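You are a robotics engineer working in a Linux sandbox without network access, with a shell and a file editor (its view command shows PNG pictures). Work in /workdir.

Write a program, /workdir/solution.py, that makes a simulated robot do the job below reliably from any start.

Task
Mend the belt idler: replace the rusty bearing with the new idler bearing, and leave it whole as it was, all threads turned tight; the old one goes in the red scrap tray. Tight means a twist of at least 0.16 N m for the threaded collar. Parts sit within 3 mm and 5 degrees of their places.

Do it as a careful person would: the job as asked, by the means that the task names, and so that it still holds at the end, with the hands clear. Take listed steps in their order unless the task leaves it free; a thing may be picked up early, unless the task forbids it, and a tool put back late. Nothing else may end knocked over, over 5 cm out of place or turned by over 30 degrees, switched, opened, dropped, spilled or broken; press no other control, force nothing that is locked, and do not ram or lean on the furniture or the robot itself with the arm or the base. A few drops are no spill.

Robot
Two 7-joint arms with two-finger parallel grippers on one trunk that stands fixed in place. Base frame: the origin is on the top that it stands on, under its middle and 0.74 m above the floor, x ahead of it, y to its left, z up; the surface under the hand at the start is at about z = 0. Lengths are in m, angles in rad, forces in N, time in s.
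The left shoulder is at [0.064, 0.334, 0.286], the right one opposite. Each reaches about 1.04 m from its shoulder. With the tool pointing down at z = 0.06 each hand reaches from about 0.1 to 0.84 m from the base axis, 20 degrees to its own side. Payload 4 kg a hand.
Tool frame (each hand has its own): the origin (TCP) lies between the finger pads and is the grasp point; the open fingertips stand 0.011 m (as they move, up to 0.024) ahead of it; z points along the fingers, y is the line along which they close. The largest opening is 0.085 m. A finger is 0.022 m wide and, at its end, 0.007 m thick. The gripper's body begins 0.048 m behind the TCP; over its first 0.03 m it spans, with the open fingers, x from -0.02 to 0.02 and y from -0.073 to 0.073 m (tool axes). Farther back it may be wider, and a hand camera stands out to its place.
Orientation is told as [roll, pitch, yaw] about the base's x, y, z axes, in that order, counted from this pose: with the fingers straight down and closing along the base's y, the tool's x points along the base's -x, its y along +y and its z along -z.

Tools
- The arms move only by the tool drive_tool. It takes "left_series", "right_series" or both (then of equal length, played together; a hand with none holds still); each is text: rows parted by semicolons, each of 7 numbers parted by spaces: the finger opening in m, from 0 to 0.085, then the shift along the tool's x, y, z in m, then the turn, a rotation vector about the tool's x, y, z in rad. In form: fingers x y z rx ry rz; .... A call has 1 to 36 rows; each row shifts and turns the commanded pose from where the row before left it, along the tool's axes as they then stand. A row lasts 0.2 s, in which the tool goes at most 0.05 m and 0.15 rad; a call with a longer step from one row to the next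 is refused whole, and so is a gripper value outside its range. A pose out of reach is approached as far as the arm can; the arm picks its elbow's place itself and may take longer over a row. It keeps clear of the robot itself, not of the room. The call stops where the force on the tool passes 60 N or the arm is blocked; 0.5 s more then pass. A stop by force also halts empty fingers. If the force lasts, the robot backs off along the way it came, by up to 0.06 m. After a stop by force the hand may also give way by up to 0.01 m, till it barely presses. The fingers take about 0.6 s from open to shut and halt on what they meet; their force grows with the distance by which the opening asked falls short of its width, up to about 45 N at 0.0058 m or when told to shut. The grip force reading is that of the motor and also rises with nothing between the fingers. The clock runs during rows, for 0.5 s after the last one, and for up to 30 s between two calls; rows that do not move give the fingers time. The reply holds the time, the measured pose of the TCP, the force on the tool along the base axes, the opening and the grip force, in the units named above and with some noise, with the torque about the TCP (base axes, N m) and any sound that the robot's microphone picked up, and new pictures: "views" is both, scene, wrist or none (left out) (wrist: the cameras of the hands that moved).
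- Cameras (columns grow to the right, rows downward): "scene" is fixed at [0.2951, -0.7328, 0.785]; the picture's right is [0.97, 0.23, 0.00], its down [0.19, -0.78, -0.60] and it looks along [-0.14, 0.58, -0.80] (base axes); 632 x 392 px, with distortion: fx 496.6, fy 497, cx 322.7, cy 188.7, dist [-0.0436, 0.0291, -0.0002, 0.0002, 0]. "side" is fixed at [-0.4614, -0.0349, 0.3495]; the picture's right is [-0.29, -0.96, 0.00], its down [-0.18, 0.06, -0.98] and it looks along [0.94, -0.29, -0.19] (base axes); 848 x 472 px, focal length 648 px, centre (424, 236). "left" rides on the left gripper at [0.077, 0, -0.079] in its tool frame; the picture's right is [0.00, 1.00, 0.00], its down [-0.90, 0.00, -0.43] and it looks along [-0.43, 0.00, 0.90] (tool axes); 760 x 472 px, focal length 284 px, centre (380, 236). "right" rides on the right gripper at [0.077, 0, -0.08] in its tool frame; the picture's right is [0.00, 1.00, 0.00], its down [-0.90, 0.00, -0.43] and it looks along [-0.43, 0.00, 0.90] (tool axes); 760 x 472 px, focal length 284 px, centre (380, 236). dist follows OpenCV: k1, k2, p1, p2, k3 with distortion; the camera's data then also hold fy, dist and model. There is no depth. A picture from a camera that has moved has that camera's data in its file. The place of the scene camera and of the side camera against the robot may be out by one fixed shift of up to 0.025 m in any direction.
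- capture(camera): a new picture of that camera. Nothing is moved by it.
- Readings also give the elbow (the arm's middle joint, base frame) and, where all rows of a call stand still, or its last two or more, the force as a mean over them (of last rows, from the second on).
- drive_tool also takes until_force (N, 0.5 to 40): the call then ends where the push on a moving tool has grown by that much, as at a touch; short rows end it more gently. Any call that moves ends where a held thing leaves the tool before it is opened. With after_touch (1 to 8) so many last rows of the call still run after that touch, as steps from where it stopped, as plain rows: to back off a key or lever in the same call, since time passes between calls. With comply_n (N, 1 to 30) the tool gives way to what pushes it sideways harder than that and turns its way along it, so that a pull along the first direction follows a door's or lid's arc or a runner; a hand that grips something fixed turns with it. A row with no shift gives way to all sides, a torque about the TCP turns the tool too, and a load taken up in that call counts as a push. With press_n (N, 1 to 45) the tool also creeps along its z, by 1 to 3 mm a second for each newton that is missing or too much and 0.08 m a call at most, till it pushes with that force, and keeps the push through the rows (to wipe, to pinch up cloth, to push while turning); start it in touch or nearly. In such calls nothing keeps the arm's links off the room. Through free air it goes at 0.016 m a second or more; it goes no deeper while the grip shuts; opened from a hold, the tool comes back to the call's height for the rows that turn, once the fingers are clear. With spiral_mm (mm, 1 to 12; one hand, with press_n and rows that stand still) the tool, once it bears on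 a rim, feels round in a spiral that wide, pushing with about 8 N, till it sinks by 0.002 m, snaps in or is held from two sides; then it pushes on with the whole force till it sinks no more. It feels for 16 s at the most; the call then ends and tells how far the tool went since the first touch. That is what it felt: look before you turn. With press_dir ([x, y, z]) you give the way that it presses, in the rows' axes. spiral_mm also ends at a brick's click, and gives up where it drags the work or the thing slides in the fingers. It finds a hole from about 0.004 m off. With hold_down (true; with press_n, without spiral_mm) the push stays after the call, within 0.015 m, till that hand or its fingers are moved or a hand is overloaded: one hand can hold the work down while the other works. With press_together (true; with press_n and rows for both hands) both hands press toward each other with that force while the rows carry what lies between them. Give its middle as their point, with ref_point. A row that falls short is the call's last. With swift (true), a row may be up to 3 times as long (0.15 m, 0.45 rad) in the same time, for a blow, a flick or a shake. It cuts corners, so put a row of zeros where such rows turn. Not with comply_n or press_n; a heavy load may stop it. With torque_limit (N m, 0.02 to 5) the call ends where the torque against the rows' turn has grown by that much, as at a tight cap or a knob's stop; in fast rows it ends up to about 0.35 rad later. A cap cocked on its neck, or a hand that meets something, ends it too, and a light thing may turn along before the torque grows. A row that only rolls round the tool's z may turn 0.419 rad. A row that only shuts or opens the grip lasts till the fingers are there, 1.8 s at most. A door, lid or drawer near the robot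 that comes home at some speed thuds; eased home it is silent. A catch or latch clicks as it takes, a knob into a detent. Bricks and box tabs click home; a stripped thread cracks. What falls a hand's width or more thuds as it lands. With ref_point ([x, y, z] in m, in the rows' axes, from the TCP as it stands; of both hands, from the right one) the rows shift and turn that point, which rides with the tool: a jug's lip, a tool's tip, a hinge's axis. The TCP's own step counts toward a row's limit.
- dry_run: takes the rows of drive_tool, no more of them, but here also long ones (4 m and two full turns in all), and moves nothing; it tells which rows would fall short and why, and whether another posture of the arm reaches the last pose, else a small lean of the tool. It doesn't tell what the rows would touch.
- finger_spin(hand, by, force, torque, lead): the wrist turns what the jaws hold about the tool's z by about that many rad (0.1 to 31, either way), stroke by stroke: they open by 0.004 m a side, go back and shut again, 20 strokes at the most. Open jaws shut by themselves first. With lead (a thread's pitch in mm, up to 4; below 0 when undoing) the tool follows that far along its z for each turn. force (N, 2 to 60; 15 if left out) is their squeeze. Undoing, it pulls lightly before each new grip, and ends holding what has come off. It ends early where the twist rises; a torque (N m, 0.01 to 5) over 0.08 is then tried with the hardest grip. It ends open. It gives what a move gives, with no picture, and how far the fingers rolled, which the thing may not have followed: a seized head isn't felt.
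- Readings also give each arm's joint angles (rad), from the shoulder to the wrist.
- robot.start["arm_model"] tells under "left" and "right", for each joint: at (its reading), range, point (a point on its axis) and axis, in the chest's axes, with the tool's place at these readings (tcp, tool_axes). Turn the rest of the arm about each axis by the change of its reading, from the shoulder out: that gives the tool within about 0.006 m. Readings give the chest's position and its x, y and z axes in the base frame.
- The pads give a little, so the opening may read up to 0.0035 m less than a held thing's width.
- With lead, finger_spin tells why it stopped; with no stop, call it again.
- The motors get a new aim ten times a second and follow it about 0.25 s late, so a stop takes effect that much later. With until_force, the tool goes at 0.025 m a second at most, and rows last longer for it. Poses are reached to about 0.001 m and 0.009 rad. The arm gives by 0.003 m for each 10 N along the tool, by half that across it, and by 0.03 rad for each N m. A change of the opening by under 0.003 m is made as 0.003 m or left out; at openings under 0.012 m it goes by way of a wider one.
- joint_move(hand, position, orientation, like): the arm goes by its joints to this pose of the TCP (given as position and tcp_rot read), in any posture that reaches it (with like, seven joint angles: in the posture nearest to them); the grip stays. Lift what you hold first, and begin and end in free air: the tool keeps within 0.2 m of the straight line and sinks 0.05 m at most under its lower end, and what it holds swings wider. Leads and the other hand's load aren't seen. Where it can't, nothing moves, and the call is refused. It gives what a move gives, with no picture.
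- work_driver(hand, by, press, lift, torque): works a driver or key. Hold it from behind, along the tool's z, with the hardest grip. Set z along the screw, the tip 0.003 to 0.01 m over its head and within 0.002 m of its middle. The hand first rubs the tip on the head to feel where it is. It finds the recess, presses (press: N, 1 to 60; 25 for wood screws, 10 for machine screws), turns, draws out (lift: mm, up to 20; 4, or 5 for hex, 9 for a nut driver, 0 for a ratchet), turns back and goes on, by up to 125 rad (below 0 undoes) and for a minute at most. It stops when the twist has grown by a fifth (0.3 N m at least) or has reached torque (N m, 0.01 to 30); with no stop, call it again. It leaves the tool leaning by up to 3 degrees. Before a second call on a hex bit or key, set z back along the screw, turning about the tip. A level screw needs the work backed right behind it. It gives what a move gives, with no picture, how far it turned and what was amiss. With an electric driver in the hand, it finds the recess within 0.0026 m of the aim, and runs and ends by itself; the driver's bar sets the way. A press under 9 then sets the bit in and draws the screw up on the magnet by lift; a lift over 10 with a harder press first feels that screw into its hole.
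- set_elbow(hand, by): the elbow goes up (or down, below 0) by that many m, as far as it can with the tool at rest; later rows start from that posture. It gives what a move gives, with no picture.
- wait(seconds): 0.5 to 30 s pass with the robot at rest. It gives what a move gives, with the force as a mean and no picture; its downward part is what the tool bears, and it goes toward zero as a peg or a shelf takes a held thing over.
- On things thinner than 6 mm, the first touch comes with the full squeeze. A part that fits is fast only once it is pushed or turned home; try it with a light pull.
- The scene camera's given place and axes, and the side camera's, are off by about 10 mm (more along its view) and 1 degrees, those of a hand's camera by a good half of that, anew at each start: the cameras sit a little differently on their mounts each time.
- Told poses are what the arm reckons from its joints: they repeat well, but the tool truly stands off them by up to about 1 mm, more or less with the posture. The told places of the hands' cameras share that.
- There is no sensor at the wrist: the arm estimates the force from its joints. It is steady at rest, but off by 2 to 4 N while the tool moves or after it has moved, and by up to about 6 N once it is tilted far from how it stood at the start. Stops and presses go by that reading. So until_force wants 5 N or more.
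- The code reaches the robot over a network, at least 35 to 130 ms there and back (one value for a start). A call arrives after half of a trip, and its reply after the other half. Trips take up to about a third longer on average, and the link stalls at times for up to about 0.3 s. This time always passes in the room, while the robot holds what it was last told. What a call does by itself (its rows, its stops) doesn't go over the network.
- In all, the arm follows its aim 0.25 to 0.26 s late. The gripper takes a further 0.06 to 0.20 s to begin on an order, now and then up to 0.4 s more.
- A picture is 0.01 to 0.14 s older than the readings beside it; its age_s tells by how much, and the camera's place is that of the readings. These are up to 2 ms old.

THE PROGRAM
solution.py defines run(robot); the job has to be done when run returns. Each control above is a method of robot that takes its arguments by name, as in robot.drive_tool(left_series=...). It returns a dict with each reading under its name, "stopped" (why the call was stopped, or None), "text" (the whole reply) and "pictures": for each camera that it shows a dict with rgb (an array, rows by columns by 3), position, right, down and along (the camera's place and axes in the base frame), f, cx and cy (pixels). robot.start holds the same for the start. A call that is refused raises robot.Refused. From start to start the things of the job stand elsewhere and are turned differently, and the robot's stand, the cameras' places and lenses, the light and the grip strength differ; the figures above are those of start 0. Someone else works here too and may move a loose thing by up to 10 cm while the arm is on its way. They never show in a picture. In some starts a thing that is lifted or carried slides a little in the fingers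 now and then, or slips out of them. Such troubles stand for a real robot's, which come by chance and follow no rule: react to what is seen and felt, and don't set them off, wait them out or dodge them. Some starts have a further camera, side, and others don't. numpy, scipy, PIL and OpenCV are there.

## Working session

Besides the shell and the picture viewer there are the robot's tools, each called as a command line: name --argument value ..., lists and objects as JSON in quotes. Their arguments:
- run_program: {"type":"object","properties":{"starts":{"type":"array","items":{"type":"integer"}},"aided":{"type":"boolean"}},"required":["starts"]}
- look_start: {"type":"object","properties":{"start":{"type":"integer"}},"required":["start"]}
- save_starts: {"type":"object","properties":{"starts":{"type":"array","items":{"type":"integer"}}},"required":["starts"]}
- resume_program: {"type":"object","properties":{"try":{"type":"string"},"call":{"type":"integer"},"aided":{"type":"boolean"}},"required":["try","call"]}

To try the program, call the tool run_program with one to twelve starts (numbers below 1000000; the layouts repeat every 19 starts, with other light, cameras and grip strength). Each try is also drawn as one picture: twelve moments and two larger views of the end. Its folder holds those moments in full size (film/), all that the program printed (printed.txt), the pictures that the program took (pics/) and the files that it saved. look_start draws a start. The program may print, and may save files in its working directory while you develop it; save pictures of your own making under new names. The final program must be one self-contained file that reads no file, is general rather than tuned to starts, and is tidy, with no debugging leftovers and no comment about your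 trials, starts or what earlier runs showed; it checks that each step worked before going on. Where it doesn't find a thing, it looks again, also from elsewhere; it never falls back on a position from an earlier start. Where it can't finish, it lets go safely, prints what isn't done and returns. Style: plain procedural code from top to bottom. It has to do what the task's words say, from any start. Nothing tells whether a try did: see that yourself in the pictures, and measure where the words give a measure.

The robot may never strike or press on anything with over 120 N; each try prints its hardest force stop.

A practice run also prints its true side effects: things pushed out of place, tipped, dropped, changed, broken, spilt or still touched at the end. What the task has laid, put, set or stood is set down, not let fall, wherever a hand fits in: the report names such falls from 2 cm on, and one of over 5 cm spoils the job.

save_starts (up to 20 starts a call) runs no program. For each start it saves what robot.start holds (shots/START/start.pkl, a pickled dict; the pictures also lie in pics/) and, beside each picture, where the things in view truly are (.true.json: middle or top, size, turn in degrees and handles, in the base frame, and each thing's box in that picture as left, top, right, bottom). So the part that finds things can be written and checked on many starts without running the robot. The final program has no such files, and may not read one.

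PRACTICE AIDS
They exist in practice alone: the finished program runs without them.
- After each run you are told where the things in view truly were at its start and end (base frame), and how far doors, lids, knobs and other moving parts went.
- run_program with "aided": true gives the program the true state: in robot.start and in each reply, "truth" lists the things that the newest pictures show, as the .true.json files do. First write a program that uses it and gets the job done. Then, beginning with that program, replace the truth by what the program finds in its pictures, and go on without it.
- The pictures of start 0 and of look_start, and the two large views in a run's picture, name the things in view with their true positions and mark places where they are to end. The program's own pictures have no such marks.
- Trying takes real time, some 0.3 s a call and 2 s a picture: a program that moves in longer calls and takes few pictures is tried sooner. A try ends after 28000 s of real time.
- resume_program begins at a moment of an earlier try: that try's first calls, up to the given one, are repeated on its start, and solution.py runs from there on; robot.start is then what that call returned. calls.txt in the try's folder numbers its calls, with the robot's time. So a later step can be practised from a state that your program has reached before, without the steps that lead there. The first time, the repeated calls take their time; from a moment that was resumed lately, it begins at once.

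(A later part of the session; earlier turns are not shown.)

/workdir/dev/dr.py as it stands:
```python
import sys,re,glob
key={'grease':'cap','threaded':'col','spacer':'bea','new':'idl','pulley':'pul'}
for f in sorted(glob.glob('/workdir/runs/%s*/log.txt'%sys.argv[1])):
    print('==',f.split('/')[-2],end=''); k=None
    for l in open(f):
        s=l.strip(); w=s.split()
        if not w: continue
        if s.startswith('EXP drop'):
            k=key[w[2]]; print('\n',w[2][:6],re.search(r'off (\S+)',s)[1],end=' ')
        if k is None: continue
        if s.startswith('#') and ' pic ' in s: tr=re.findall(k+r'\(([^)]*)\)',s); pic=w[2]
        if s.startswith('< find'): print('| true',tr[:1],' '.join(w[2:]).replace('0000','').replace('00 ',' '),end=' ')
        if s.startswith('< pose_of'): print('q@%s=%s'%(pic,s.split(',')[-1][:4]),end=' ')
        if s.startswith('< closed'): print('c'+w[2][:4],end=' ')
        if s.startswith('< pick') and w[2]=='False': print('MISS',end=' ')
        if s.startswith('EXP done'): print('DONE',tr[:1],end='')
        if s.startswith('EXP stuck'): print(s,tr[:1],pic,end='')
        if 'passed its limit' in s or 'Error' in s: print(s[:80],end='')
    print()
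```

```bash
cd /workdir; python3 dev/dr.py 025 | sed "s/'//g; s/ -\?0\. -\?0\. / /g; s/| true/|/g; s/\[0\./[./g; s/ 0\./ ./g; s/ -0\./ -./g" | cut -c1-520
```

```text
== 025_start40
 new .067 | [141 108 8|0] ([.1435 .1077],[. . 1.]) DONE [141 108 8|0]
 pulley .070 q@28=0.57 | [278 133 26|171] ([.2806 .1314],[. . -1.]) q@36=0.49 | [244 57 28|90] ([.2436 .0588],[-0.7071 .7071 .]) q@42=0.85 | [249 67 16|0] ([.2508 .0667],[. . 1.]) DONE [249 67 16|0]
 grease .015 q@50=0.63 | [146 161 8|0] ([.1478 .1609],[. . 1.]) DONE [146 161 8|0]
 thread .056 q@59=0.87 | [] ([.2284 .1143],[. . -1.]) q@65=0.81 | [38 140 7|0] ([.0405 .1399],[. . 1.]) DONE [38 140 7|0]
 spacer .041 | [] ([.2519 .1640],[. . 1.]) DONE []
 new .059 | [] ([.2192 .1236],[. . 1.]) DONE []
 pulley .012 q@114=0.51 | [179 156 96|42] ([.5261 .0028],[. 1. -.]) EXP stuck the pulley has fallen where it cannot be gripped [179 156 96|42] 114
== 025_start41
 thread .015 q@22=0.95 | [258 165 7|0] ([.2595 .1645],[. . 1.]) DONE [258 165 7|0]
 spacer .037 q@32=0.67 | [132 137 11|90] ([.1332 .1354],[-0.9239 -.3827 .]) | [71 121 8|0] ([.0718 .1205],[. . 1.]) DONE [71 121 8|0]
 new .081 | [239 209 8|0] ([.2401 .2079],[. . 1.]) DONE [239 209 8|0]
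 pulley .020 q@57=0.46 | [162 -28 28|90] ([.1647 -.0259],[.1951 .9808 -.]) q@62=0.82 | [178 38 16|0] ([.1790 .0383],[. . 1.]) DONE [178 38 16|0]
 grease .046 q@69=0.75 | [185 87 9|90] ([.1861 .0861],[-0.7071 -.7071 .]) q@74=0.80 | [239 88 9|90] ([.2406 .0876],[-0.1951 -.9808 .]) q@79=0.82 | [240 95 8|90] ([.2411 .0946],[-0.1951 -.9808 .]) q@84=0.80 | [240 97 9|90] ([.2407 .0969],[-0.1951 -.9808 .]) q@89=0.82 | [240 96 9|90] ([.2411 .0954],[-0.1951 -.9808 .]) q@94=0.82 | [240 96 9|90] ([.2415 .0948],[-0.1951 -.9808 .]) q@99=0.81 | [242 95 9|90] ([.2433 .0947],[-0.1951 -.9808 .]) q@104=0.83 | [241 97 9|90] ([.2418 .0956],[-0.1951 -.9808 .]) q@109=0.82 | [241 
== 025_start46
 thread .018 q@22=0.93 | [267 5 7|0] ([.2692 .0051],[. . 1.]) DONE [267 5 7|0]
 spacer .030 | [209 -76 8|180] ([.2096 -.0745],[. . 1.]) DONE [209 -76 8|180]
 new .054 | [189 9 8|0] ([.1902 .0096],[. . 1.]) DONE [189 9 8|0]
 pulley .043 q@40=0.42 | [359 91 24|180] ([.3588 .0917],[. . -1.]) EXP stuck there is no room to set down the pulley [177 271 54|98] 123
== 025_start50
 spacer .023 | [82 -38 8|0] ([.0838 -.0391],[. . 1.]) DONE [82 -38 8|0]
 new .063 | [108 -75 8|0] ([.1092 -.0754],[. . 1.]) DONE [108 -75 8|0]
 pulley .067 q@30=0.82 | [269 18 16|0] ([.2689 .0185],[. . 1.]) DONE [269 18 16|0]
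 grease .071 q@38=0.85 | [147 -145 8|180] ([.1475 -.1447],[. . -1.]) q@44=0.86 | [164 -129 9|90] ([.1635 -.1292],[-1. . .]) q@50=0.85 | [156 -128 8|0] ([.1566 -.1279],[. . 1.]) DONE [156 -128 8|0]
 thread .078 q@58=0.27 | [] ([.1585 -.1303],[. . -1.]) q@64=0.94 | [184 -165 7|0] ([.1848 -.1655],[. . 1.]) DONE [184 -165 7|0]| [184 -165 7|0] ([.0826 -.0392],[. . 1.]) 
 spacer .040 | [181 -119 8|0] ([.1806 -.1192],[. . 1.]) DONE [181 -119 8|0]
 new .020 | [95 -21 8|0] ([.0965 -.0217],[. . 1.]) DONE [95 -21 8|0]
== 025_start52
 spacer .049 | [245 -299 8|180] ([.2450 -.2997],[. . 1.]) DONE [245 -299 8|180]| [245 -299 8|180] ([.3120 -.2159],[. . 1.]) 
 pulley .082 q@60=0.54 | [387 -199 24|180] ([.3851 -.2005],[. . -1.]) q@68=0.70 | [315 -192 28|90] ([.3157 -.1965],[.5556 -.8315 .]) q@74=0.86 | [314 -195 16|0] ([.3135 -.1950],[. . 1.]) DONE [314 -195 16|0]
 grease .042 q@82=0.57 | [266 -276 8|0] ([.2655 -.2758],[. . 1.]) DONE [266 -276 8|0]
 thread .042 q@92=0.62 | [252 -243 15|93] ([.2594 -.2359],[. . 1.]) DONE [252 -243 15|93]EXP stuck the spacer is out of reach [252 -243 15|93] 93
== 025_start55
 grease .019 q@22=0.82 | [282 27 9|90] ([.2834 .0274],[.3827 -.9239 .]) q@27=0.84 | [257 12 8|180] ([.2576 .0118],[. . -1.]) q@32=0.85 | [247 22 9|90] ([.2480 .0211],[.3827 -.9239 .]) q@37=0.82 | [257 10 8|0] ([.2579 .0107],[. . 1.]) DONE [257 10 8|0]
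 spacer .077 q@46=0.40 | [139 35 11|90] ([.1404 .0341],[-0.3827 -.9239 .]) EXP stuck the spacer has fallen where it cannot be gripped [139 35 11|90] 46
== 025_start57
 spacer .026 | [] ([.3228 -.4119],[. . 1.]) DONE []
 new .065 q@34=0.64 | [] ([.2514 -.0434],[-1. . .]) q@42=0.63 | [247 -87 17|90] ([.2482 -.0868],[.9239 -.3827 .]) | [240 -83 8|0] ([.2410 -.0832],[. . 1.]) DONE [240 -83 8|0]
 pulley .068 q@54=0.56 | [239 -63 26|24] ([.2392 -.0649],[. . -1.]) MISS q@61=0.54 | [239 -63 26|24] ([.2388 -.0629],[. . -1.]) MISS q@68=0.54 | [238 -64 26|24] ([.2385 -.0633],[. . -1.]) MISS q@75=0.54 | [238 -64 26|24] ([.2384 -.0634],[. . -1.]) MISS q@82=0.54 | [238 -63 26|24] ([.2383 -.0628],[. . -1.]) MISS q@89=0.55 | [237 -64 26|24] ([.2377 -.0635],[. . -1.]) MISS q@96=0.55 | [237 -64 26|24] ([.2371 -.0628],[. . -1.]) MISS q@103=0.56 | [] ([.2345 -.0639],[. . -1.]) MISS q@110=0.56 | [] ([.2322 -.0643],[. . -1
== 025_start58
 new .045 | [228 91 8|0] ([.2289 .0911],[. . 1.]) DONE [228 91 8|0]
 pulley .061 q@27=0.48 | [59 56 32|134] ([.0609 .0565],[. . -1.]) MISS q@33=0.51 | [60 56 31|138] ([.0622 .0571],[. . -1.]) MISS q@40=0.45 | [62 55 30|145] ([.0647 .0559],[. . -1.]) MISS q@47=0.44 | [59 51 28|164] ([.0620 .0583],[. 1. -.]) EXP stuck the pulley has fallen where it cannot be gripped [59 51 28|164] 47
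```

```bash
cd /workdir; cat dev/mk.sh; wc -l src/*; cat src/a_head.py src/b_vision.py
```

```text
#!/bin/bash
# mk.sh [final]
cd /workdir
cat src/a_head.py src/b_vision.py src/c_motion.py src/d_find.py src/e_shaft.py > solution.py
[ "$1" = final ] || cat dev/wrap.py >> solution.py
python3 -m py_compile solution.py && (python3 -m pyflakes solution.py 2>/dev/null; wc -l solution.py)
   61 src/a_head.py
  316 src/b_vision.py
  188 src/c_motion.py
  299 src/d_find.py
  216 src/e_shaft.py
 1080 total
"""Mend the belt idler: strip the shaft, scrap the rusty bearing, and build it up with the new one.

A pose is [x, y, z, yaw, lean] of the TCP; lean tips the tool about the line on which the fingers close.
"""
from collections import deque, namedtuple
from itertools import product
from types import SimpleNamespace

import cv2
import numpy as np
from scipy import ndimage, optimize
from scipy.spatial.transform import Rotation

# seat: height of the underside on the shaft. face: inner and outer radius of the coloured ring that is searched
# for, and its height. edges: outlines as (radius, lower z, upper z, side on which the channel is higher).
Thing = namedtuple('Thing', 'name radius height seat colour face channel edges')
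SEAL = ((0.0145, 0.016, 0.016, 1), (0.0100, 0.016, 0.016, -1))
CAP = Thing('grease cap', 0.0085, 0.015, 0.103, 'red', (0, 0.0085, 0.007), (1, -1, 0), ((0.0085, 0, 0.0138, 1),))
COLLAR = Thing('threaded collar', 0.015, 0.014, 0.088, 'black', (0, 0.015, 0.007), (0, -1, 0), ((0.015, 0, 0.014, 1),))
UPPER = Thing('upper bearing', 0.0175, 0.016, 0.072, 'blue', (0.0105, 0.014, 0.016), (-1, 0, 1), SEAL)
PULLEY = Thing('pulley', 0.029, 0.032, 0.048, 'grey', (0.020, 0.029, 0.032), (1, -1, 0), ((0.029, 0, 0.032, 1),))
SPACER = Thing('spacer', 0.0105, 0.016, 0.056, 'gold', (0.0075, 0.0105, 0.016), (1, 0, 0),
               ((0.0105, 0.016, 0.016, 1), (0.0075, 0.016, 0.016, -1)))
RUSTY = Thing('rusty bearing', 0.0175, 0.016, 0.040, 'brown', (0, 0.0175, 0.008), (1, -1, 0), ((0.0175, 0, 0.016, 1),))
NEW = UPPER._replace(name='new bearing', seat=0.040)
TRAY = Thing('scrap tray', 0.050, 0.028, None, 'red', (0, 0.050, 0.022), None, ())
STACK = (CAP, COLLAR, PULLEY, SPACER, RUSTY)       # from the top; the upper bearing comes off with the pulley
# Parts that have a right way up, as cylinders: (radius, lower z, upper z).
ONE_WAY = {CAP: ((0.0085, 0, 0.015),), COLLAR: ((0.010, 0, 0.004), (0.015, 0.004, 0.014)),
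           PULLEY: ((0.028, 0, 0.032), (0.0175, 0.032, 0.040))}
TRAY_EXTRA = 0.015      # its half length less its half width
TRAY_FLOOR = 0.004
SHAFT = ((0.021, 0.037), (0.0072, 0.087), (0.0045, 0.112))      # radius and top of its steps

SIDE = {'left': 1, 'right': -1}
SHOULDER = {hand: np.array([0.064, 0.334 * side, 0.286]) for hand, side in SIDE.items()}
DOWN = np.diag([-1.0, 1.0, -1.0])
TIP = 0.0245            # fingertips ahead of the TCP
GRIP = 0.0262           # TCP above the underside of a gripped part
HOVER = 0.040           # from the last look to the grip
CARRY = 0.155           # TCP height at which a held part clears the shaft
LEAD = 0.0015           # of the collar's thread
STROKE = 3.2
TIGHT = 0.16
LEANS = (0.0, 0.2, -0.2, 0.35, -0.35, 0.5)
TIPPING = 1.0           # lean with which a part is set down so that it falls onto its next face
FALLEN = 0.014          # height at which fallen parts are looked for
TRIES = 6

CELL = 0.004
GRID = np.stack(np.meshgrid(np.arange(-0.3, 0.76, CELL), np.arange(-0.8, 0.8, CELL), indexing='ij'), -1)
LEVELS = np.array([0.004, 0.012, 0.02, 0.03, 0.04, 0.05, 0.07, 0.09, 0.12, 0.15, 0.18, 0.21, 0.24, 0.27])
MARGINS = (0.004, 0.008, 0.016, 0.028)

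job = SimpleNamespace()


class Stuck(Exception):
    """The job cannot go on."""


# ---------------------------------------------------------------- pictures

def make_view(camera, picture):
    """A picture with its camera's data and its colour classes."""
    rgb = cv2.GaussianBlur(picture['rgb'].astype(np.float32), (0, 0), 0.7)
    r, g, b = rgb.transpose(2, 0, 1)
    warm, cool, light = (r - g) / (r + g + 8), (b - g) / (b + g + 8), rgb.max(2)
    green = (warm < -0.15) & (cool < 0.04) & (cool > -0.25)
    bench_light = np.median(light[green]) if green.any() else 80
    dark = light < 0.5 * bench_light
    black = dark & (abs(warm) < 0.15)
    colours = {'green': green, 'dark': dark, 'black': black, 'red': warm > 0.36,
               'floor': (warm > 0.08) & (warm < 0.36) & (cool > -0.07),
               'brown': (warm > 0.08) & (warm < 0.38) & (cool < -0.06),
               'gold': (warm > -0.02) & (warm < 0.2) & (cool < -0.14),
               'blue': (cool > 0.08) & (b > 1.25 * r),
               'grey': (abs(warm) < 0.1) & (abs(cool) < 0.1) & ~black}
    return SimpleNamespace(camera=camera, rgb=rgb, colours=colours, lens=picture,
                           place=np.array(picture['position']),
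                           frame=np.array([picture['right'], picture['down'], picture['along']]).T)


def mounted(view, mount=None):
    """The camera's place and axes, corrected by the shift and turn found for its mount."""
    mount = job.mount.get(view.camera, np.zeros(6)) if mount is None else mount
    return view.place + view.frame @ mount[:3], view.frame @ Rotation.from_rotvec(mount[3:]).as_matrix()


def project(view, points, mount=None):
    """Column, row and depth of points given in the base frame."""
    place, frame = mounted(view, mount)
    local = (points - place) @ frame
    depth = np.maximum(local[..., 2], 1e-3)
    x, y = local[..., 0] / depth, local[..., 1] / depth
    k1, k2 = view.lens.get('dist', (0, 0))[:2]
    rr = np.minimum(x * x + y * y, 3)
    scale = 1 + k1 * rr + k2 * rr * rr
    lens = view.lens
    return lens['cx'] + lens['f'] * x * scale, lens['cy'] + lens.get('fy', lens['f']) * y * scale, depth


def sample(view, image, points):
    """The image's values at points in the base frame; 0 outside the picture."""
    u, v, _ = project(view, points)
    return ndimage.map_coordinates(image.astype(np.float32), [v - 0.5, u - 0.5], order=1)


def at_height(xy, z):
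    return np.concatenate([xy, np.broadcast_to(z, np.shape(xy)[:-1])[..., None]], -1)


def spread(offsets, turn=None):
    """Distance from a thing's middle, measured so that its outline lies at its radius."""
    if turn is None:
        return np.linalg.norm(offsets, axis=-1)
    along, across = offsets @ [np.cos(turn), np.sin(turn)], offsets @ [-np.sin(turn), np.cos(turn)]
    return np.maximum(abs(along) - TRAY_EXTRA, abs(across))


def in_tray(xy):
    at = job.at.get(TRAY)
    return at is not None and spread(xy - at[:2], at[2]) < TRAY.radius


def square(half, step):
    ticks = np.arange(-round(half / step), round(half / step) + 1) * step
    return np.stack(np.meshgrid(ticks, ticks, indexing='ij'), -1)


def blobs(view, thing, centre, span, base=0.0):
    """Places near centre where the thing's colour has its shape: [(score, xy, turn, bench around it)]."""
    inner, outer, rise = thing.face
    step = 0.003 if thing is TRAY else max(0.001, span / 300)
    plane = square(span + outer + 0.02, step) + centre
    points = at_height(plane, base + rise)
    own, green = (sample(view, view.colours[c], points) for c in (thing.colour, 'green'))
    ground = green + (thing is not TRAY) * in_tray(plane)
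    stencil = square(outer + 0.035, step)

    def mean(image, where):
        return cv2.filter2D(image, -1, where.astype(np.float32) / where.sum(), borderType=cv2.BORDER_CONSTANT)

    turns = np.arange(0, np.pi, np.pi / 18) if thing is TRAY else [None]
    scores = []
    for turn in turns:
        r = spread(stencil, turn)
        rim = (r > outer + 0.002) & (r < outer + 0.009)
        scores.append(mean(own - green, (r >= inner) & (r <= outer)) - mean(own, rim))
    score, best = np.max(scores, 0), np.argmax(scores, 0)
    peak = (score == ndimage.maximum_filter(score, int(2 * outer / step))) & (score > 0.3)
    found = []
    for cell in sorted(zip(*np.nonzero(peak & (spread(plane - centre) <= span))), key=lambda c: -score[c])[:8]:
        turn = turns[best[cell]]
        r = spread(plane - plane[cell], turn) - thing.radius
        found.append((score[cell], plane[cell], turn, ground[(r > 0.004) & (r < 0.016)].mean()))
    return found


def fit_edges(view, thing, xy, base=0.0):
    """Fit the thing's outlines to the picture: its middle, and the share of the outlines that is seen."""
    channel = view.rgb @ np.float32(thing.channel)
    eye = mounted(view)[0]
    pixel = np.linalg.norm(eye - [*xy, base]) / view.lens['f']
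    angle = np.linspace(0, 2 * np.pi, 48, endpoint=False)
    normal = np.tile(np.stack([np.cos(angle), np.sin(angle)], 1), (len(thing.edges), 1))
    radius, low, high, side = np.repeat(thing.edges, len(angle), 0).T
    design = np.column_stack([normal, side])
    for reach in (0.004, 0.0025, 0.0015):
        out = np.linspace(-1, 1, 41) * max(reach, 2.5 * pixel)
        z = base + np.where(normal @ (eye[:2] - xy) > radius, low, high)
        points = at_height(xy + normal[:, None] * (radius[:, None] + out)[..., None], z[:, None])
        slope = -side[:, None] * ndimage.gaussian_filter1d(sample(view, channel, points),
                                                          0.6 * pixel / (out[1] - out[0]), order=1, mode='nearest')
        strength = slope.max(1) * pixel / (out[1] - out[0])
        crest = np.maximum(slope - 0.7 * slope.max(1, keepdims=True), 0) + 1e-9
        offset = crest @ out / crest.sum(1)
        clear = (strength > 2) & (strength > 0.25 * np.median(strength))
        if clear.sum() < 12:
            return xy, 0.0
        shift = optimize.least_squares(lambda s: np.append((design @ s - offset)[clear], s[2]), np.zeros(3),
                                       loss='cauchy', f_scale=0.5 * pixel).x
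        xy = xy + shift[:2]
    on_line = abs(design @ shift - offset) < max(0.0006, 0.8 * pixel)
    return xy, np.mean(clear & on_line) * (abs(shift[2]) < max(0.0012, pixel))


def locate(view, thing, centre, span, base=0.0):
    """Where the picture shows the thing standing at the height base, nearest to centre; else None."""
    found = []
    for score, xy, turn, bench in blobs(view, thing, centre, span, base):
        if thing is TRAY:
            if score > 0.6 and bench > 0.25:
                found.append(np.append(xy, turn))
        elif base > 0 or bench > 0.4:
            xy, share = fit_edges(view, thing, xy, base)
            twin = {NEW: UPPER, UPPER: NEW}.get(thing)
            if share > 0.68 and not (twin in job.at and spread(xy - job.at[twin]) < 0.025):
                found.append((xy, share))
    if thing is TRAY:
        return found[0] if found else None
    return min(found, key=lambda f: spread(f[0] - centre) - 0.2 * f[1])[0] if found else None


def is_bare(view, thing, at):
    """Whether the picture shows the bench where the thing should be."""
    points = at_height(at[:2] + square(0.7 * thing.radius, thing.radius / 6), 0.7 * thing.height)
    return sample(view, view.colours['green'], points).mean() > (0.15 if thing is TRAY else 0.5)


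def find_cap(views):
    """The place of the idler's cap on which most pictures agree."""
    seen = []
    for view in views:
        for score, xy, _, _ in blobs(view, CAP, np.array([0.25, 0.0]), 0.55, CAP.seat):
            around = square(0.08, 0.01)
            bench = sample(view, view.colours['green'], at_height(xy + around, CAP.seat)).mean()
            if score > 0.55 and bench > 0.2 and fit_edges(view, CAP, xy, CAP.seat)[1] > 0.88:
                seen.append((xy, bench * (1.0 if view.camera in SIDE else 0.5)))
    votes = [weight + sum(w for other, w in seen if spread(other - xy) < 0.05) for xy, weight in seen]
    return seen[int(np.argmax(votes))][0] if seen else None


def solve_mount(sightings, xy, z):
    """The error of a camera's mount and the place of a mark, from the mark's pixel in several views."""
    def misses(x):
        pixels = [project(view, np.append(x[6:], z), x[:6])[:2] for view, _ in sightings]
        return (np.array(pixels) - [pixel for _, pixel in sightings]).ravel()

    doubt = np.array([0.007] * 3 + [0.009] * 3)
    x = optimize.least_squares(lambda x: np.append(misses(x) / 0.4, x[:6] / doubt), np.append(np.zeros(6), xy),
                               x_scale=0.01).x
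    return x[:6], x[6:], abs(misses(x)).max()


# ---------------------------------------------------------------- the map of the bench

def carve(view):
    """Whatever lies in front of bare bench or floor in a picture is free room."""
    slack = 0.002 if view.camera in job.mount else 0.02 if view.camera in SIDE else 0.05
    floor = cv2.morphologyEx(view.colours['floor'].astype(np.uint8), cv2.MORPH_OPEN, np.ones((25, 25))) > 0
    for mask, unknown, target in ((view.colours['green'] | floor, ~job.free, job.free),
                                  (view.colours['green'], ~job.bench, job.bench)):
        room = cv2.distanceTransform(cv2.medianBlur(mask.astype(np.uint8), 3), cv2.DIST_L2, 3)
        level, i, j = np.nonzero(unknown)
        points = at_height(GRID[i, j], LEVELS[level])
        depth = project(view, points)[2]
        target[level, i, j] = sample(view, room - 1, points) * depth / view.lens['f'] > slack


def heights(without=None):
    """Height of what stands on each cell of the bench; unseen room counts as taken."""
    solid = ~job.free
    first_high = np.searchsorted(LEVELS, 0.05)
    solid[first_high:] = np.logical_and.accumulate(solid[first_high:])
    top = (solid * np.append(LEVELS[1:], 0.28)[:, None, None]).max(0)

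    def level(where, height):
        top[where] = np.minimum(top[where], height)

    def build(where, height):
        top[where] = np.maximum(top[where], height)

    from_axis, from_mast = spread(GRID - job.axis), spread(GRID)
    from_arms = np.minimum(*(spread(GRID - shoulder[:2]) for shoulder in SHOULDER.values()))
    level((from_axis < 0.08) | (from_mast < 0.13) | (from_arms < 0.11), 0.037)
    for thing, at in job.at.items():
        outside = spread(GRID - at[:2], *at[2:]) - thing.radius
        level(outside < 0.025, thing.height)
        level(outside < 0.008, 0)
    for thing in {*STACK, NEW, *job.at} - {without}:
        height = thing.height + UPPER.height / 2 * (thing is PULLEY)
        if thing in job.at:
            outside = spread(GRID - job.at[thing][:2], *job.at[thing][2:]) - thing.radius
            build(abs(outside + 0.002) < 0.003 if thing is TRAY else outside < 0.001, height)
        elif without is not SHAFT:
            build(from_axis < thing.radius + 0.001, thing.seat + height)
    for radius, height in SHAFT if without is not SHAFT else ():
        build(from_axis < radius + 0.001, height)
    build((from_mast < 0.05) | ((abs(GRID[..., 0] + 0.02) < 0.095) & (abs(GRID[..., 1]) < 0.03)), 0.105)
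    build(from_arms < 0.048, 0.28)
    return top


def widened(top, margin):
    n = 2 * round(margin / CELL) + 1
    return cv2.dilate(np.where(top > 0, top, -1).astype(np.float32), cv2.getStructuringElement(cv2.MORPH_ELLIPSE, (n, n)))


def lookup(chart, xy):
    cell = np.clip(np.round((xy - GRID[0, 0]) / CELL).astype(int), 0, np.array(chart.shape) - 1)
    return chart[cell[..., 0], cell[..., 1]]


def hand_points(opening, load=None):
    """Points on the lower faces of the gripper and its load, in the tool frame."""
    jaw = opening / 2
    boxes = [(-0.011, 0.011, jaw, jaw + 0.007, TIP), (-0.011, 0.011, jaw, jaw + 0.012, 0.010),
             (-0.011, 0.011, jaw, jaw + 0.021, -0.005), (-0.019, 0.019, jaw, jaw + 0.031, -0.017),
             (-0.02, 0.02, 0, 0.073, -0.047), (-0.055, 0.10, 0, 0.022, -0.068), (-0.038, 0.038, 0, 0.04, -0.082),
             (-0.045, 0.09, 0, 0.045, -0.115), *((-0.045, 0.045, 0, 0.045, z) for z in (-0.17, -0.23, -0.29, -0.35))]
    if load:
        boxes.append((-load.radius, load.radius, 0, 0.7 * load.radius, GRIP))
    points = [(x, side * y, z) for x0, x1, y0, y1, z in boxes for side in (1, -1)
              for x in np.linspace(x0, x1, int((x1 - x0) / 0.008) + 2)
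              for y in np.linspace(y0, y1, int((y1 - y0) / 0.008) + 2)]
    return np.array(points)


def lift_needed(chart, points, pose):
    """How far the hand must rise from this pose to clear the chart's heights."""
    placed = pose[:3] + points @ axes(*pose[3:]).T
    return np.max(lookup(chart, placed[:, :2]) - placed[:, 2])



# ---------------------------------------------------------------- parts that have fallen

def evidence(view, part, xy):
    """Up to 1 where the part may show at these places, -1 where the bench does, 0 behind known things."""
    colours, points = view.colours, at_height(xy, FALLEN)
    own = colours[{'blue': 'grey', 'black': 'dark'}.get(part.colour, part.colour)]
    ground = (colours['green'] | colours['red']) & ~colours['dark']
    seen = sample(view, np.select([own, ground], [1, -1], 0.3), points)
    chart = widened(np.maximum(heights(part), TRAY.height * in_tray(GRID) * (part is CAP)), MARGINS[0])
    for share in np.linspace(0, 1, 40) ** 2:
        ray = points + share * (mounted(view)[0] - points)
        seen[(lookup(chart, ray[..., :2]) > ray[..., 2]) & (seen > 0)] = 0
    return seen


def stray(part, views, around):
    """A place nearby where the part's colours have turned up on what was bare; else None."""
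    plane = square(0.16, 0.002) + around
    score = cv2.GaussianBlur(sum(evidence(view, part, plane) for view in views), (0, 0), part.radius / 0.005)
    score *= lookup(job.bench[0], plane) | in_tray(plane)
    return plane.reshape(-1, 2)[np.argmax(score)] if score.max() > 1.1 else None


def rim(up):
    """Unit vectors all round an axis that is upright or level."""
    across = np.cross(up, [0, 1, 0] if up[2] else [0, 0, 1])
    angle = np.linspace(0, 2 * np.pi, 32, endpoint=False)
    return np.outer(np.cos(angle), across) + np.outer(np.sin(angle), np.cross(up, across))


def is_hollow(views, xy):
    """Whether the standing cap has its dark opening on top."""
    points = [*xy, CAP.height] + np.multiply.outer([0.001, 0.006], rim([0, 0, 1]))
    inner, outer = np.median([sample(view, view.rgb[..., 0], points) for view in views], 2).T
    return np.any(inner < 0.5 * outer)


def pose_of(part, views, xy):
    """Match the part's shape to its silhouettes: its middle, the direction of its top, and how well it fits."""
    body = ONE_WAY.get(part, ((part.radius, 0, part.height),))
    step, half, floor = 0.0005, body[-1][2] / 2, TRAY_FLOOR * in_tray(xy)
    plane = square(2 * part.radius + 0.04, step) + xy
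    images = [evidence(view, part, plane) for view in views]
    rated = []
    for up in np.array([[0, 0, 1], [0, 0, -1], *rim([0, 0, 1])]):
        middle, score, area = np.array([0, 0, floor + (half if up[2] else part.radius)]), 0, 0
        for view, image in zip(views, images):
            eye, shadow = mounted(view)[0] - [*xy, 0], np.zeros_like(image)
            for radius, *ends in body:
                rays = np.concatenate([middle + radius * rim(up) + (end - half) * up for end in ends]) - eye
                cells = (eye + rays * (FALLEN - eye[2]) / rays[:, 2:])[:, 1::-1] / step + len(plane) // 2
                cv2.fillConvexPoly(shadow, cv2.convexHull(np.int32(16 * cells)), 1, shift=4)
            score += cv2.filter2D(image, -1, shadow, borderType=cv2.BORDER_CONSTANT)
            area += shadow.sum()
        score[spread(plane - xy) > part.radius + 0.01] = -np.inf
        rated.append((score.max(), area, middle + [*plane.reshape(-1, 2)[np.argmax(score)], 0], up))
    score, area, middle, up = max(rated, key=lambda entry: entry[0])
    if up[2] and part not in (COLLAR, PULLEY):
        up = np.array([0, 0, -1 if part is CAP and is_hollow(views, middle[:2]) else 1])
    return middle[:2], up, score / area
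```

```bash
cd /workdir; cat src/c_motion.py src/d_find.py
```

```text
# ---------------------------------------------------------------- moving

def wrap(angle):
    return (angle + np.pi) % (2 * np.pi) - np.pi


def axes(yaw, lean, roll=0.0):
    return Rotation.from_euler('xyz', [roll, lean, yaw]).as_matrix() @ DOWN


def reading(hand, name):
    return np.array(job.reply[f'{hand}_{name}'], float)


def here(hand):
    _, lean, yaw = reading(hand, 'tcp_rot')
    return np.array([*reading(hand, 'position'), yaw, lean])


def other(hand):
    return 'left' if hand == 'right' else 'right'


def polar(hand, point):
    x, y = point[:2] - SHOULDER[hand][:2]
    return np.hypot(x, y), np.arctan2(y, x)


def cartesian(hand, radius, azimuth):
    return SHOULDER[hand][:2] + radius * np.array([np.cos(azimuth), np.sin(azimuth)])


def wrist_turn(hand):
    """The tool's yaw against the forearm; the last joint lets it lie between 0 and 2 pi."""
    return np.pi - SIDE[hand] * reading(hand, 'joint angles')[6]


def facing(hand, xy, z, turn=np.pi, lean=0.0):
    """The pose at this place with about that turn of the wrist."""
    return np.array([*xy, z, polar(hand, xy)[1] + turn, lean])


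def backed(pose, distance):
    return pose - np.append(axes(*pose[3:])[:, 2] * distance, [0, 0])


def raised(pose, distance):
    return pose + [0, 0, distance, 0, 0]


def in_reach(hand, pose):
    return 0.255 < np.linalg.norm(backed(pose, 0.31)[:3] - SHOULDER[hand]) < 0.71


def rows_along(hand, path, step=0.04, turn=0.14):
    """Rows that lead from the measured pose through the poses of the path."""
    last = here(hand)
    frame, rows = axes(*last[3:], reading(hand, 'tcp_rot')[0]), []
    for pose in path:
        change = pose - last
        change[3] = wrap(change[3])
        count = int(max(np.linalg.norm(change[:3]) / step, np.hypot(*change[3:]) / turn)) + 1
        for k in range(1, count + 1):
            ahead = axes(*(last + change * k / count)[3:])
            rows.append([*(frame.T @ change[:3] / count), *Rotation.from_matrix(frame.T @ ahead).as_rotvec()])
            frame = ahead
        last = pose
    return rows


def series(hand, rows):
    return {f'{hand}_series': '; '.join(' '.join(f'{v:.6f}' for v in (job.jaws[hand], *row)) for row in rows)}


def drive(hand, rows, **options):
    """Play the rows; returns why they were stopped, or None."""
    for first in range(0, len(rows), 36):
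        job.reply = job.robot.drive_tool(**series(hand, rows[first:first + 36]), **options)
        if job.reply['stopped']:
            break
    return job.reply['stopped']


def push(distance, step=0.002):
    """Rows that shift along the fingers."""
    count = int(abs(distance) / step - 1e-6) + 1
    return [[0, 0, distance / count, 0, 0, 0]] * count


def roll(angle, step=0.35, lead=0.0):
    """Rows that turn about the fingers, clockwise from above, and follow a thread of that lead."""
    count = int(abs(angle) / step) + 1
    return [[0, 0, lead * angle / count / (2 * np.pi), 0, 0, angle / count]] * count


def set_jaws(hand, opening):
    job.jaws[hand] = opening
    drive(hand, push(0))


def holds(hand, part):
    return job.jaws[hand] == 0 and abs(reading(hand, 'opening') - 2 * part.radius + 0.0005) < 0.003


def can_follow(hand, path):
    rows = rows_along(hand, path[:-3:max(2, len(path) // 12)] + path[-3:], 1.0, 1.0)
    return 'fall short' not in job.robot.dry_run(**series(hand, rows))['text']


def route(hand, goal, chart, points, bulge):
    """A path that swings about the shoulder to the goal and stays over the chart's heights."""
    start = here(hand)
    (r0, a0), (r1, a1) = polar(hand, start), polar(hand, goal)
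    forearm = start[3] - wrist_turn(hand)
    yaw = forearm + wrap(a1 - forearm) + (goal[3] - a1) % (2 * np.pi)
    length = spread(goal[:2] - start[:2]) + 2 * abs(bulge)
    count = int(max(length / 0.035, np.hypot(yaw - start[3], goal[4] - start[4]) / 0.135)) + 1
    fine = np.array([[*cartesian(hand, r0 + (r1 - r0) * t + bulge * np.sin(np.pi * t), a0 + (a1 - a0) * t),
                      *(start[2:] + t * (np.array([goal[2], yaw, goal[4]]) - start[2:]))]
                     for t in np.linspace(0, 1, 3 * count + 1)])
    low = np.array([pose[2] + lift_needed(chart, points, pose) + 0.005 for pose in fine])
    z = np.maximum(fine[:, 2], ndimage.maximum_filter1d(low, 5))
    fine[:, 2] = np.minimum(np.maximum.accumulate(z), np.maximum.accumulate(z[::-1])[::-1])
    return [*fine[::3], goal]


def travel(hand, goals, then=0.0, load=None, opening=None):
    """Go to the first of the poses from which the tool can also go on by `then`; returns it, or None."""
    if opening is not None:
        job.jaws[hand] = opening
    chart = widened(heights(), 0.012)
    points = hand_points(max(reading(hand, 'opening'), job.jaws[hand]), load)
    for attempt, bulge in enumerate((0.0, 0.0, -0.1, 0.1, -0.2)):
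        if attempt == 1 and goals:
            job.reply = job.robot.set_elbow(hand=hand, by=0.2)
        for goal in goals[:None if attempt else 3]:
            path = route(hand, goal, chart, points, bulge)
            if not can_follow(hand, path + [raised(goal, -then)]):
                continue
            drive(hand, rows_along(hand, path))
            if load and not holds(hand, load):
                return None
            if abs(wrap(here(hand)[3] - wrist_turn(hand) - polar(hand, goal)[1])) > 0.4:
                job.reply = job.robot.set_elbow(hand=hand, by=0.2)
            if np.linalg.norm(here(hand)[:3] - goal[:3]) < 0.01:
                drive(hand, rows_along(hand, [goal]))
                return None if load and not holds(hand, load) else goal
    return None


def feel(hand, goal):
    """Move straight to the goal or until the tool touches something; a stop that gives way is passed."""
    for _ in range(TRIES):
        before = here(hand)
        if not drive(hand, rows_along(hand, [goal], 0.004), until_force=8) or here(hand)[2] > before[2] - 0.001:
            return


def rise_to(hand, z, step=0.02):
    """Go straight up, also under load."""
    pose = here(hand)
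    drive(hand, rows_along(hand, [raised(pose, max(z - pose[2], 0))], step))


def make_way(hand):
    """Swing this arm outward over open ground until it is clear of the other one's work."""
    work = [job.axis, *(at[:2] for at in job.at.values() if polar(other(hand), at)[0] < 0.8)]
    swept = np.concatenate([np.linspace(SHOULDER[other(hand)][:2], xy, 20) for xy in work])
    ground = cv2.convexHull(GRID[job.free[0]].astype(np.float32))
    places = []
    for azimuth in SIDE[hand] * np.arange(-0.75, 1.8, 0.3):
        xy = cartesian(hand, 0.26, azimuth)
        if places and (spread(swept - places[0]).min() > 0.3 or cv2.pointPolygonTest(ground, xy, True) < 0.12):
            break
        places.insert(0, xy)
    goals = [facing(hand, xy, 0.36) for xy in places]
    for _ in range(3):
        if travel(hand, goals, opening=0.085) is goals[0]:
            break
        job.reply = job.robot.set_elbow(hand=hand, by=0.2)


def use(hand):
    if job.active != hand:
        make_way(other(hand))
        job.active = hand


# ---------------------------------------------------------------- finding things

def look(camera):
    """Take a picture, add it to the map and follow the things that have been moved."""
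    view = make_view(camera, job.robot.capture(camera=camera)['pictures'][camera])
    job.views.append(view)
    carve(view)
    for thing, at in job.at.items():
        if camera in job.mount and is_bare(view, thing, at):
            seen = locate(view, thing, at[:2], 0.15)
            job.at[thing] = at if seen is None else seen
    return view


def look_down(hand, xy, z, turn):
    """A picture from above this place, or as near to it as the arm and the room allow; else None."""
    radius, azimuth = polar(hand, xy)
    pose = facing(hand, cartesian(hand, np.clip(radius, 0.27, 0.65), azimuth), z, turn)
    pose = raised(pose, max(0, lift_needed(widened(heights(), 0.012), hand_points(0.085), pose) + 0.005))
    return None if travel(hand, [pose], opening=0.085) is None else look(hand)


def survey():
    """Look over the bench with both hands until the idler is found."""
    hands = sorted(SIDE, key=lambda hand: SIDE[hand] * here(hand)[1])
    for attempt, turn in enumerate((None, np.pi, 1.2, 5.0)):
        for hand in hands:
            look_down(hand, np.array([0.25, 0.16 * SIDE[hand]]), 0.36, turn or np.clip(wrist_turn(hand), 1.2, 5.0))
        cap = find_cap(job.views) if attempt else None
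        if cap is not None:
            return cap
    raise Stuck('the idler is not to be found')


def calibrate(hand, thing, xy, base):
    """Look at a round thing from all sides to learn how the hand's camera sits; returns its place, or None."""
    top = base + thing.height
    for _ in range(2):
        sightings = []
        for rise, turn in ((0.18, np.pi), (0.12, 4.7), (0.047, 5.5), (0.047, 3.93), (0.047, 2.36), (0.047, 0.79),
                           (0.12, 1.57)):
            view = look_down(hand, xy, top + rise, turn)
            seen = None if view is None else locate(view, thing, xy, 0.05 if sightings else 0.12, base)
            if seen is not None:
                sightings.append((view, project(view, np.append(seen, top))[:2]))
                job.mount[hand], xy, miss = solve_mount(sightings, xy, top)
        if len(sightings) >= 4 and miss < 2:
            for view in job.views:
                if view.camera == hand:
                    carve(view)
            return xy
        job.mount.pop(hand, None)
    return None


def hunt(thing, around):
    """Look over the bench from place after place; yields where the thing may be, and whether it seems to stand."""
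    places = around + square(0.8, 0.2).reshape(-1, 2)
    places = places[lookup(widened(job.bench[0], 0.08), places) > 0]
    first = job.main if polar(job.main, around)[0] < 0.72 else other(job.main)
    for hand in (first, other(first)):
        use(hand)
        for xy in sorted(places[spread(places - SHOULDER[hand][:2]) < 0.8], key=lambda xy: spread(xy - around)):
            views = []
            for view in filter(None, (look_down(hand, xy, 0.2, turn) for turn in (np.pi, 5.2, 1.1))):
                views.append(view)
                yield locate(view, thing, around, 0.45), True
            if views and thing is not TRAY:
                yield stray(thing, views, xy), False


def find(thing, around):
    """Where a thing is and where its top points; doubtful sightings are checked from all sides."""
    rejected = []
    for seen, standing in hunt(thing, around):
        if seen is None or any(spread(seen - xy) < 0.02 for xy in rejected):
            continue
        if (standing and thing not in ONE_WAY) or (thing is RUSTY and in_tray(seen)):
            return seen, np.array([0, 0, 1])
        z = 0.055 + 2 * thing.radius + max(abs(polar(job.active, seen)[0] - 0.46) - 0.19, 0)
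        views = list(filter(None, (look_down(job.active, seen, z, turn) for turn in (0.79, 2.36, 3.93, 5.5))))
        xy, up, fit = pose_of(thing, views, seen) if len(views) > 1 else (seen, None, 0)
        if fit > 0.25:
            return xy, up
        rejected.append(seen)
    raise Stuck(f'the {thing.name} is not to be found')


def search(thing, around):
    """Note where a thing is; a part that has fallen over is stood the right way up first."""
    expected = np.zeros(3)
    for _ in range(2 * TRIES):
        job.at.pop(thing, None)
        xy, up = find(thing, around)
        if up[2] > 0:
            job.at[thing] = xy
            return
        if thing is CAP and not up[2] and up @ expected < 0:
            up = -up
        expected = turn_over(thing, xy, up)
        around = here(job.active)[:2]
    raise Stuck(f'the {thing.name} cannot be stood up')


# ---------------------------------------------------------------- parts on the bench

def wide(part):
    return 2 * part.radius + 0.016


def stances(hand, part, xy, base, lean, without):
    """Poses that grip the part at this place, the roomiest first."""
    top = heights(without)
    charts = [widened(top, margin) for margin in MARGINS]
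    points = hand_points(wide(part))
    rated = []
    for turn in np.pi + np.arange(-12, 13) * 0.225:
        pose = backed(facing(hand, xy, base + 0.01 * (1 + abs(lean)), turn, lean), GRIP - 0.01)
        room = sum(lift_needed(chart, points, pose) <= 0 for chart in charts)
        if room and in_reach(hand, pose) and in_reach(hand, raised(pose, HOVER)):
            rated.append((room - 0.6 * abs(turn - np.pi), pose))
    return [pose for _, pose in sorted(rated, key=lambda entry: -entry[0])]


def bench_stances(hand, part, xy, lean):
    return stances(hand, part, xy, TRAY_FLOOR * in_tray(xy), lean, part)


def ways(part, places):
    """The hands and leans with which the part can be gripped at all these places, the plainest first."""
    return [(hand, lean) for hand in (job.main, other(job.main)) for lean in LEANS
            if all(bench_stances(hand, part, xy, lean) for xy in places)]


def hover(hand, part, xy, lean, load=None):
    """Go above the place; returns the pose for the grip, or None."""
    goals = [raised(pose, HOVER) for pose in bench_stances(hand, part, xy, lean)[:12]]
    pose = travel(hand, goals, HOVER, load, None if load else wide(part))
    return None if pose is None else raised(pose, -HOVER)


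def pick(hand, part, pose):
    """From above the pose, go down, grip the part and lift it; False if it is not held then."""
    drive(hand, rows_along(hand, [raised(pose, HOVER / 2)]))
    feel(hand, pose)
    if here(hand)[2] < pose[2] + 0.003:
        set_jaws(hand, 0)
        if not holds(hand, part):
            set_jaws(hand, wide(part))
    rise_to(hand, pose[2] + HOVER)
    return holds(hand, part)


def take(part, destinations=()):
    """Pick up a loose part in a way that also serves these places; returns the hand and its lean, or None."""
    barred, confirmed = set(), False
    for _ in range(3 * TRIES):
        aim = job.at[part]
        open_ways = [way for way in ways(part, [aim, *destinations]) if way not in barred]
        if not open_ways:
            return None
        hand, lean = open_ways[0]
        use(hand)
        if hand not in job.mount and calibrate(hand, part, aim, 0.0) is None:
            barred.update((hand, lean) for lean in LEANS)
            continue
        pose = hover(hand, part, aim, lean)
        if pose is None:
            barred.add((hand, lean))
            continue
        view = look(hand)
        seen = locate(view, part, job.at[part], 0.03)
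        if seen is None and confirmed and not is_bare(view, part, aim):
            seen = aim
        if seen is None:
            search(part, aim)
        else:
            job.at[part] = seen
        confirmed = seen is None and spread(job.at[part] - aim) < 0.003
        if spread(job.at[part] - aim) > 0.003:
            barred.clear()
        elif seen is not None and pick(hand, part, pose + [*(seen - aim), 0, 0, 0]):
            del job.at[part]
            return hand, lean
    raise Stuck(f'the {part.name} cannot be picked up')


def put(hand, part, xy, lean):
    """Set the held part down at this place; False if it is still held, or was lost on the way."""
    floor = in_tray(xy)
    pose = hover(hand, part, xy, lean, part)
    if pose is None:
        return False
    look(hand)
    if in_tray(xy) != floor or lift_needed(widened(heights(), MARGINS[0]), hand_points(wide(part), part), pose) > 0:
        return False
    feel(hand, raised(pose, -0.008))
    down = holds(hand, part) and here(hand)[2] < pose[2] + 0.012
    if down:
        set_jaws(hand, wide(part))
        job.at[part] = xy
    rise_to(hand, pose[2] + HOVER)
    return down


def free_places(part, shared):
    """Clear places on the bench near the idler, the handiest first; shared ones lie in reach of both hands."""
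    top = heights()
    room = ndimage.distance_transform_edt(job.bench[0] & (top == 0)) * CELL - part.radius
    places = GRID[room > 0.02]
    lines = np.linspace(job.axis, places, 12)
    cost = (spread(places - job.axis) + 4 * np.maximum(0.05 - lookup(room, places), 0)
            + 0.6 * np.mean((lookup(top, lines) > 0) & (spread(lines - job.axis) > 0.035), 0))
    for hand in SIDE:
        radius = spread(places - SHOULDER[hand][:2])
        cost += 0.3 * (radius < 0.21) + 0.5 * (abs(radius - 0.48) > 0.2) * (shared or hand == job.main)
    while len(places):
        best = places[np.argmin(cost)]
        yield best
        apart = spread(places - best) > 0.03
        places, cost = places[apart], cost[apart]


def park(hand, part, lean=0.0):
    """Set the held part down where it is wanted next; False if it was lost on the way."""
    if part is RUSTY and any(holds(hand, part) and put(hand, part, job.at[TRAY][:2], lean) for _ in range(2)):
        return True
    for xy in free_places(part, part is RUSTY or hand != job.main):
        if not holds(hand, part):
            return False
        if (part is RUSTY or bench_stances(job.main, part, xy, 0.0)) and put(hand, part, xy, lean):
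            return True
    raise Stuck(f'there is no room to set down the {part.name}')


def fallen_grips(hand, part, xy, up):
    """Grips for a part on its side or head as (pose, the part as the jaws meet it, whether to tip it), best first."""
    endwise = part._replace(radius=ONE_WAY.get(part, [[part.height]])[-1][-1] / 2)
    families = [(0, part), (np.pi, part), (np.pi / 2, endwise), (-np.pi / 2, endwise)]
    yaw = np.arctan2(-up[1], -up[0])
    base = TRAY_FLOOR * in_tray(xy) + (0 if up[2] else np.clip(part.radius - 0.01, 0, 0.008))
    chart = widened(heights(part), MARGINS[0])
    rated = []
    for turn, shape in [(turn, part) for turn in np.arange(0, 6.2, 0.3)] if up[2] else families:
        for lean, shift in product(LEANS, (0, 0.004, -0.004, 0.008, -0.008)):
            middle = xy + shift * np.array([np.cos(yaw + turn), np.sin(yaw + turn)])
            pose = backed(np.array([*middle, base + 0.01 * (1 + abs(lean)), yaw + turn, lean]), GRIP - 0.01)
            tip = hand == job.main and (lean < 0 if up[2] else turn == 0 and lean <= 0)
            blocked = max(lift_needed(chart, hand_points(wide(shape)), pose), 0)
            twist = abs(wrap(pose[3] - polar(hand, xy)[1] - np.pi))
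            if blocked < 0.015 and twist < 2.7 and in_reach(hand, pose) and in_reach(hand, raised(pose, HOVER)):
                cost = 300 * blocked + 100 * abs(shift) + abs(lean + 0.35 * abs(up[2])) + 0.1 * twist - tip
                rated.append((cost, pose, shape, tip))
    return [entry[1:] for entry in sorted(rated, key=lambda entry: entry[0])[:12]]


def turn_over(part, xy, up):
    """Tip a fallen part onto its next face, or move it to where that can be done; returns its top's direction."""
    above = HOVER + part.radius
    for hand in (job.main, other(job.main)):
        for pose, shape, tip in fallen_grips(hand, part, xy, up):
            use(hand)
            if travel(hand, [raised(pose, above)], above, opening=wide(shape)) is None:
                continue
            if pick(hand, shape, pose) and park(hand, shape, TIPPING if tip else pose[4]):
                del job.at[shape]
                return axes(*here(hand)[3:]) @ axes(*pose[3:]).T @ up
            return up
    raise Stuck(f'the {part.name} has fallen where it cannot be gripped')


def fetch(part):
    """Take a loose part upright in the main hand; one that lies awkwardly is moved to a better place first."""
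    for _ in range(TRIES):
        way = take(part)
        if way is None:
            break
        if way == (job.main, 0):
            return
        if not park(way[0], part, way[1]):
            search(part, here(way[0])[:2])
    raise Stuck(f'the {part.name} is out of reach')


def scrap():
    """See that the rusty bearing is in the tray; it may have to go from hand to hand by way of the bench."""
    around = job.at[RUSTY]
    for _ in range(TRIES):
        search(RUSTY, around)
        if in_tray(job.at[RUSTY]):
            return
        way = take(RUSTY, [job.at[TRAY][:2]]) or take(RUSTY)
        if way is None:
            break
        park(way[0], RUSTY, way[1])
        around = here(way[0])[:2]
    raise Stuck('the rusty bearing cannot be brought to the tray')
```

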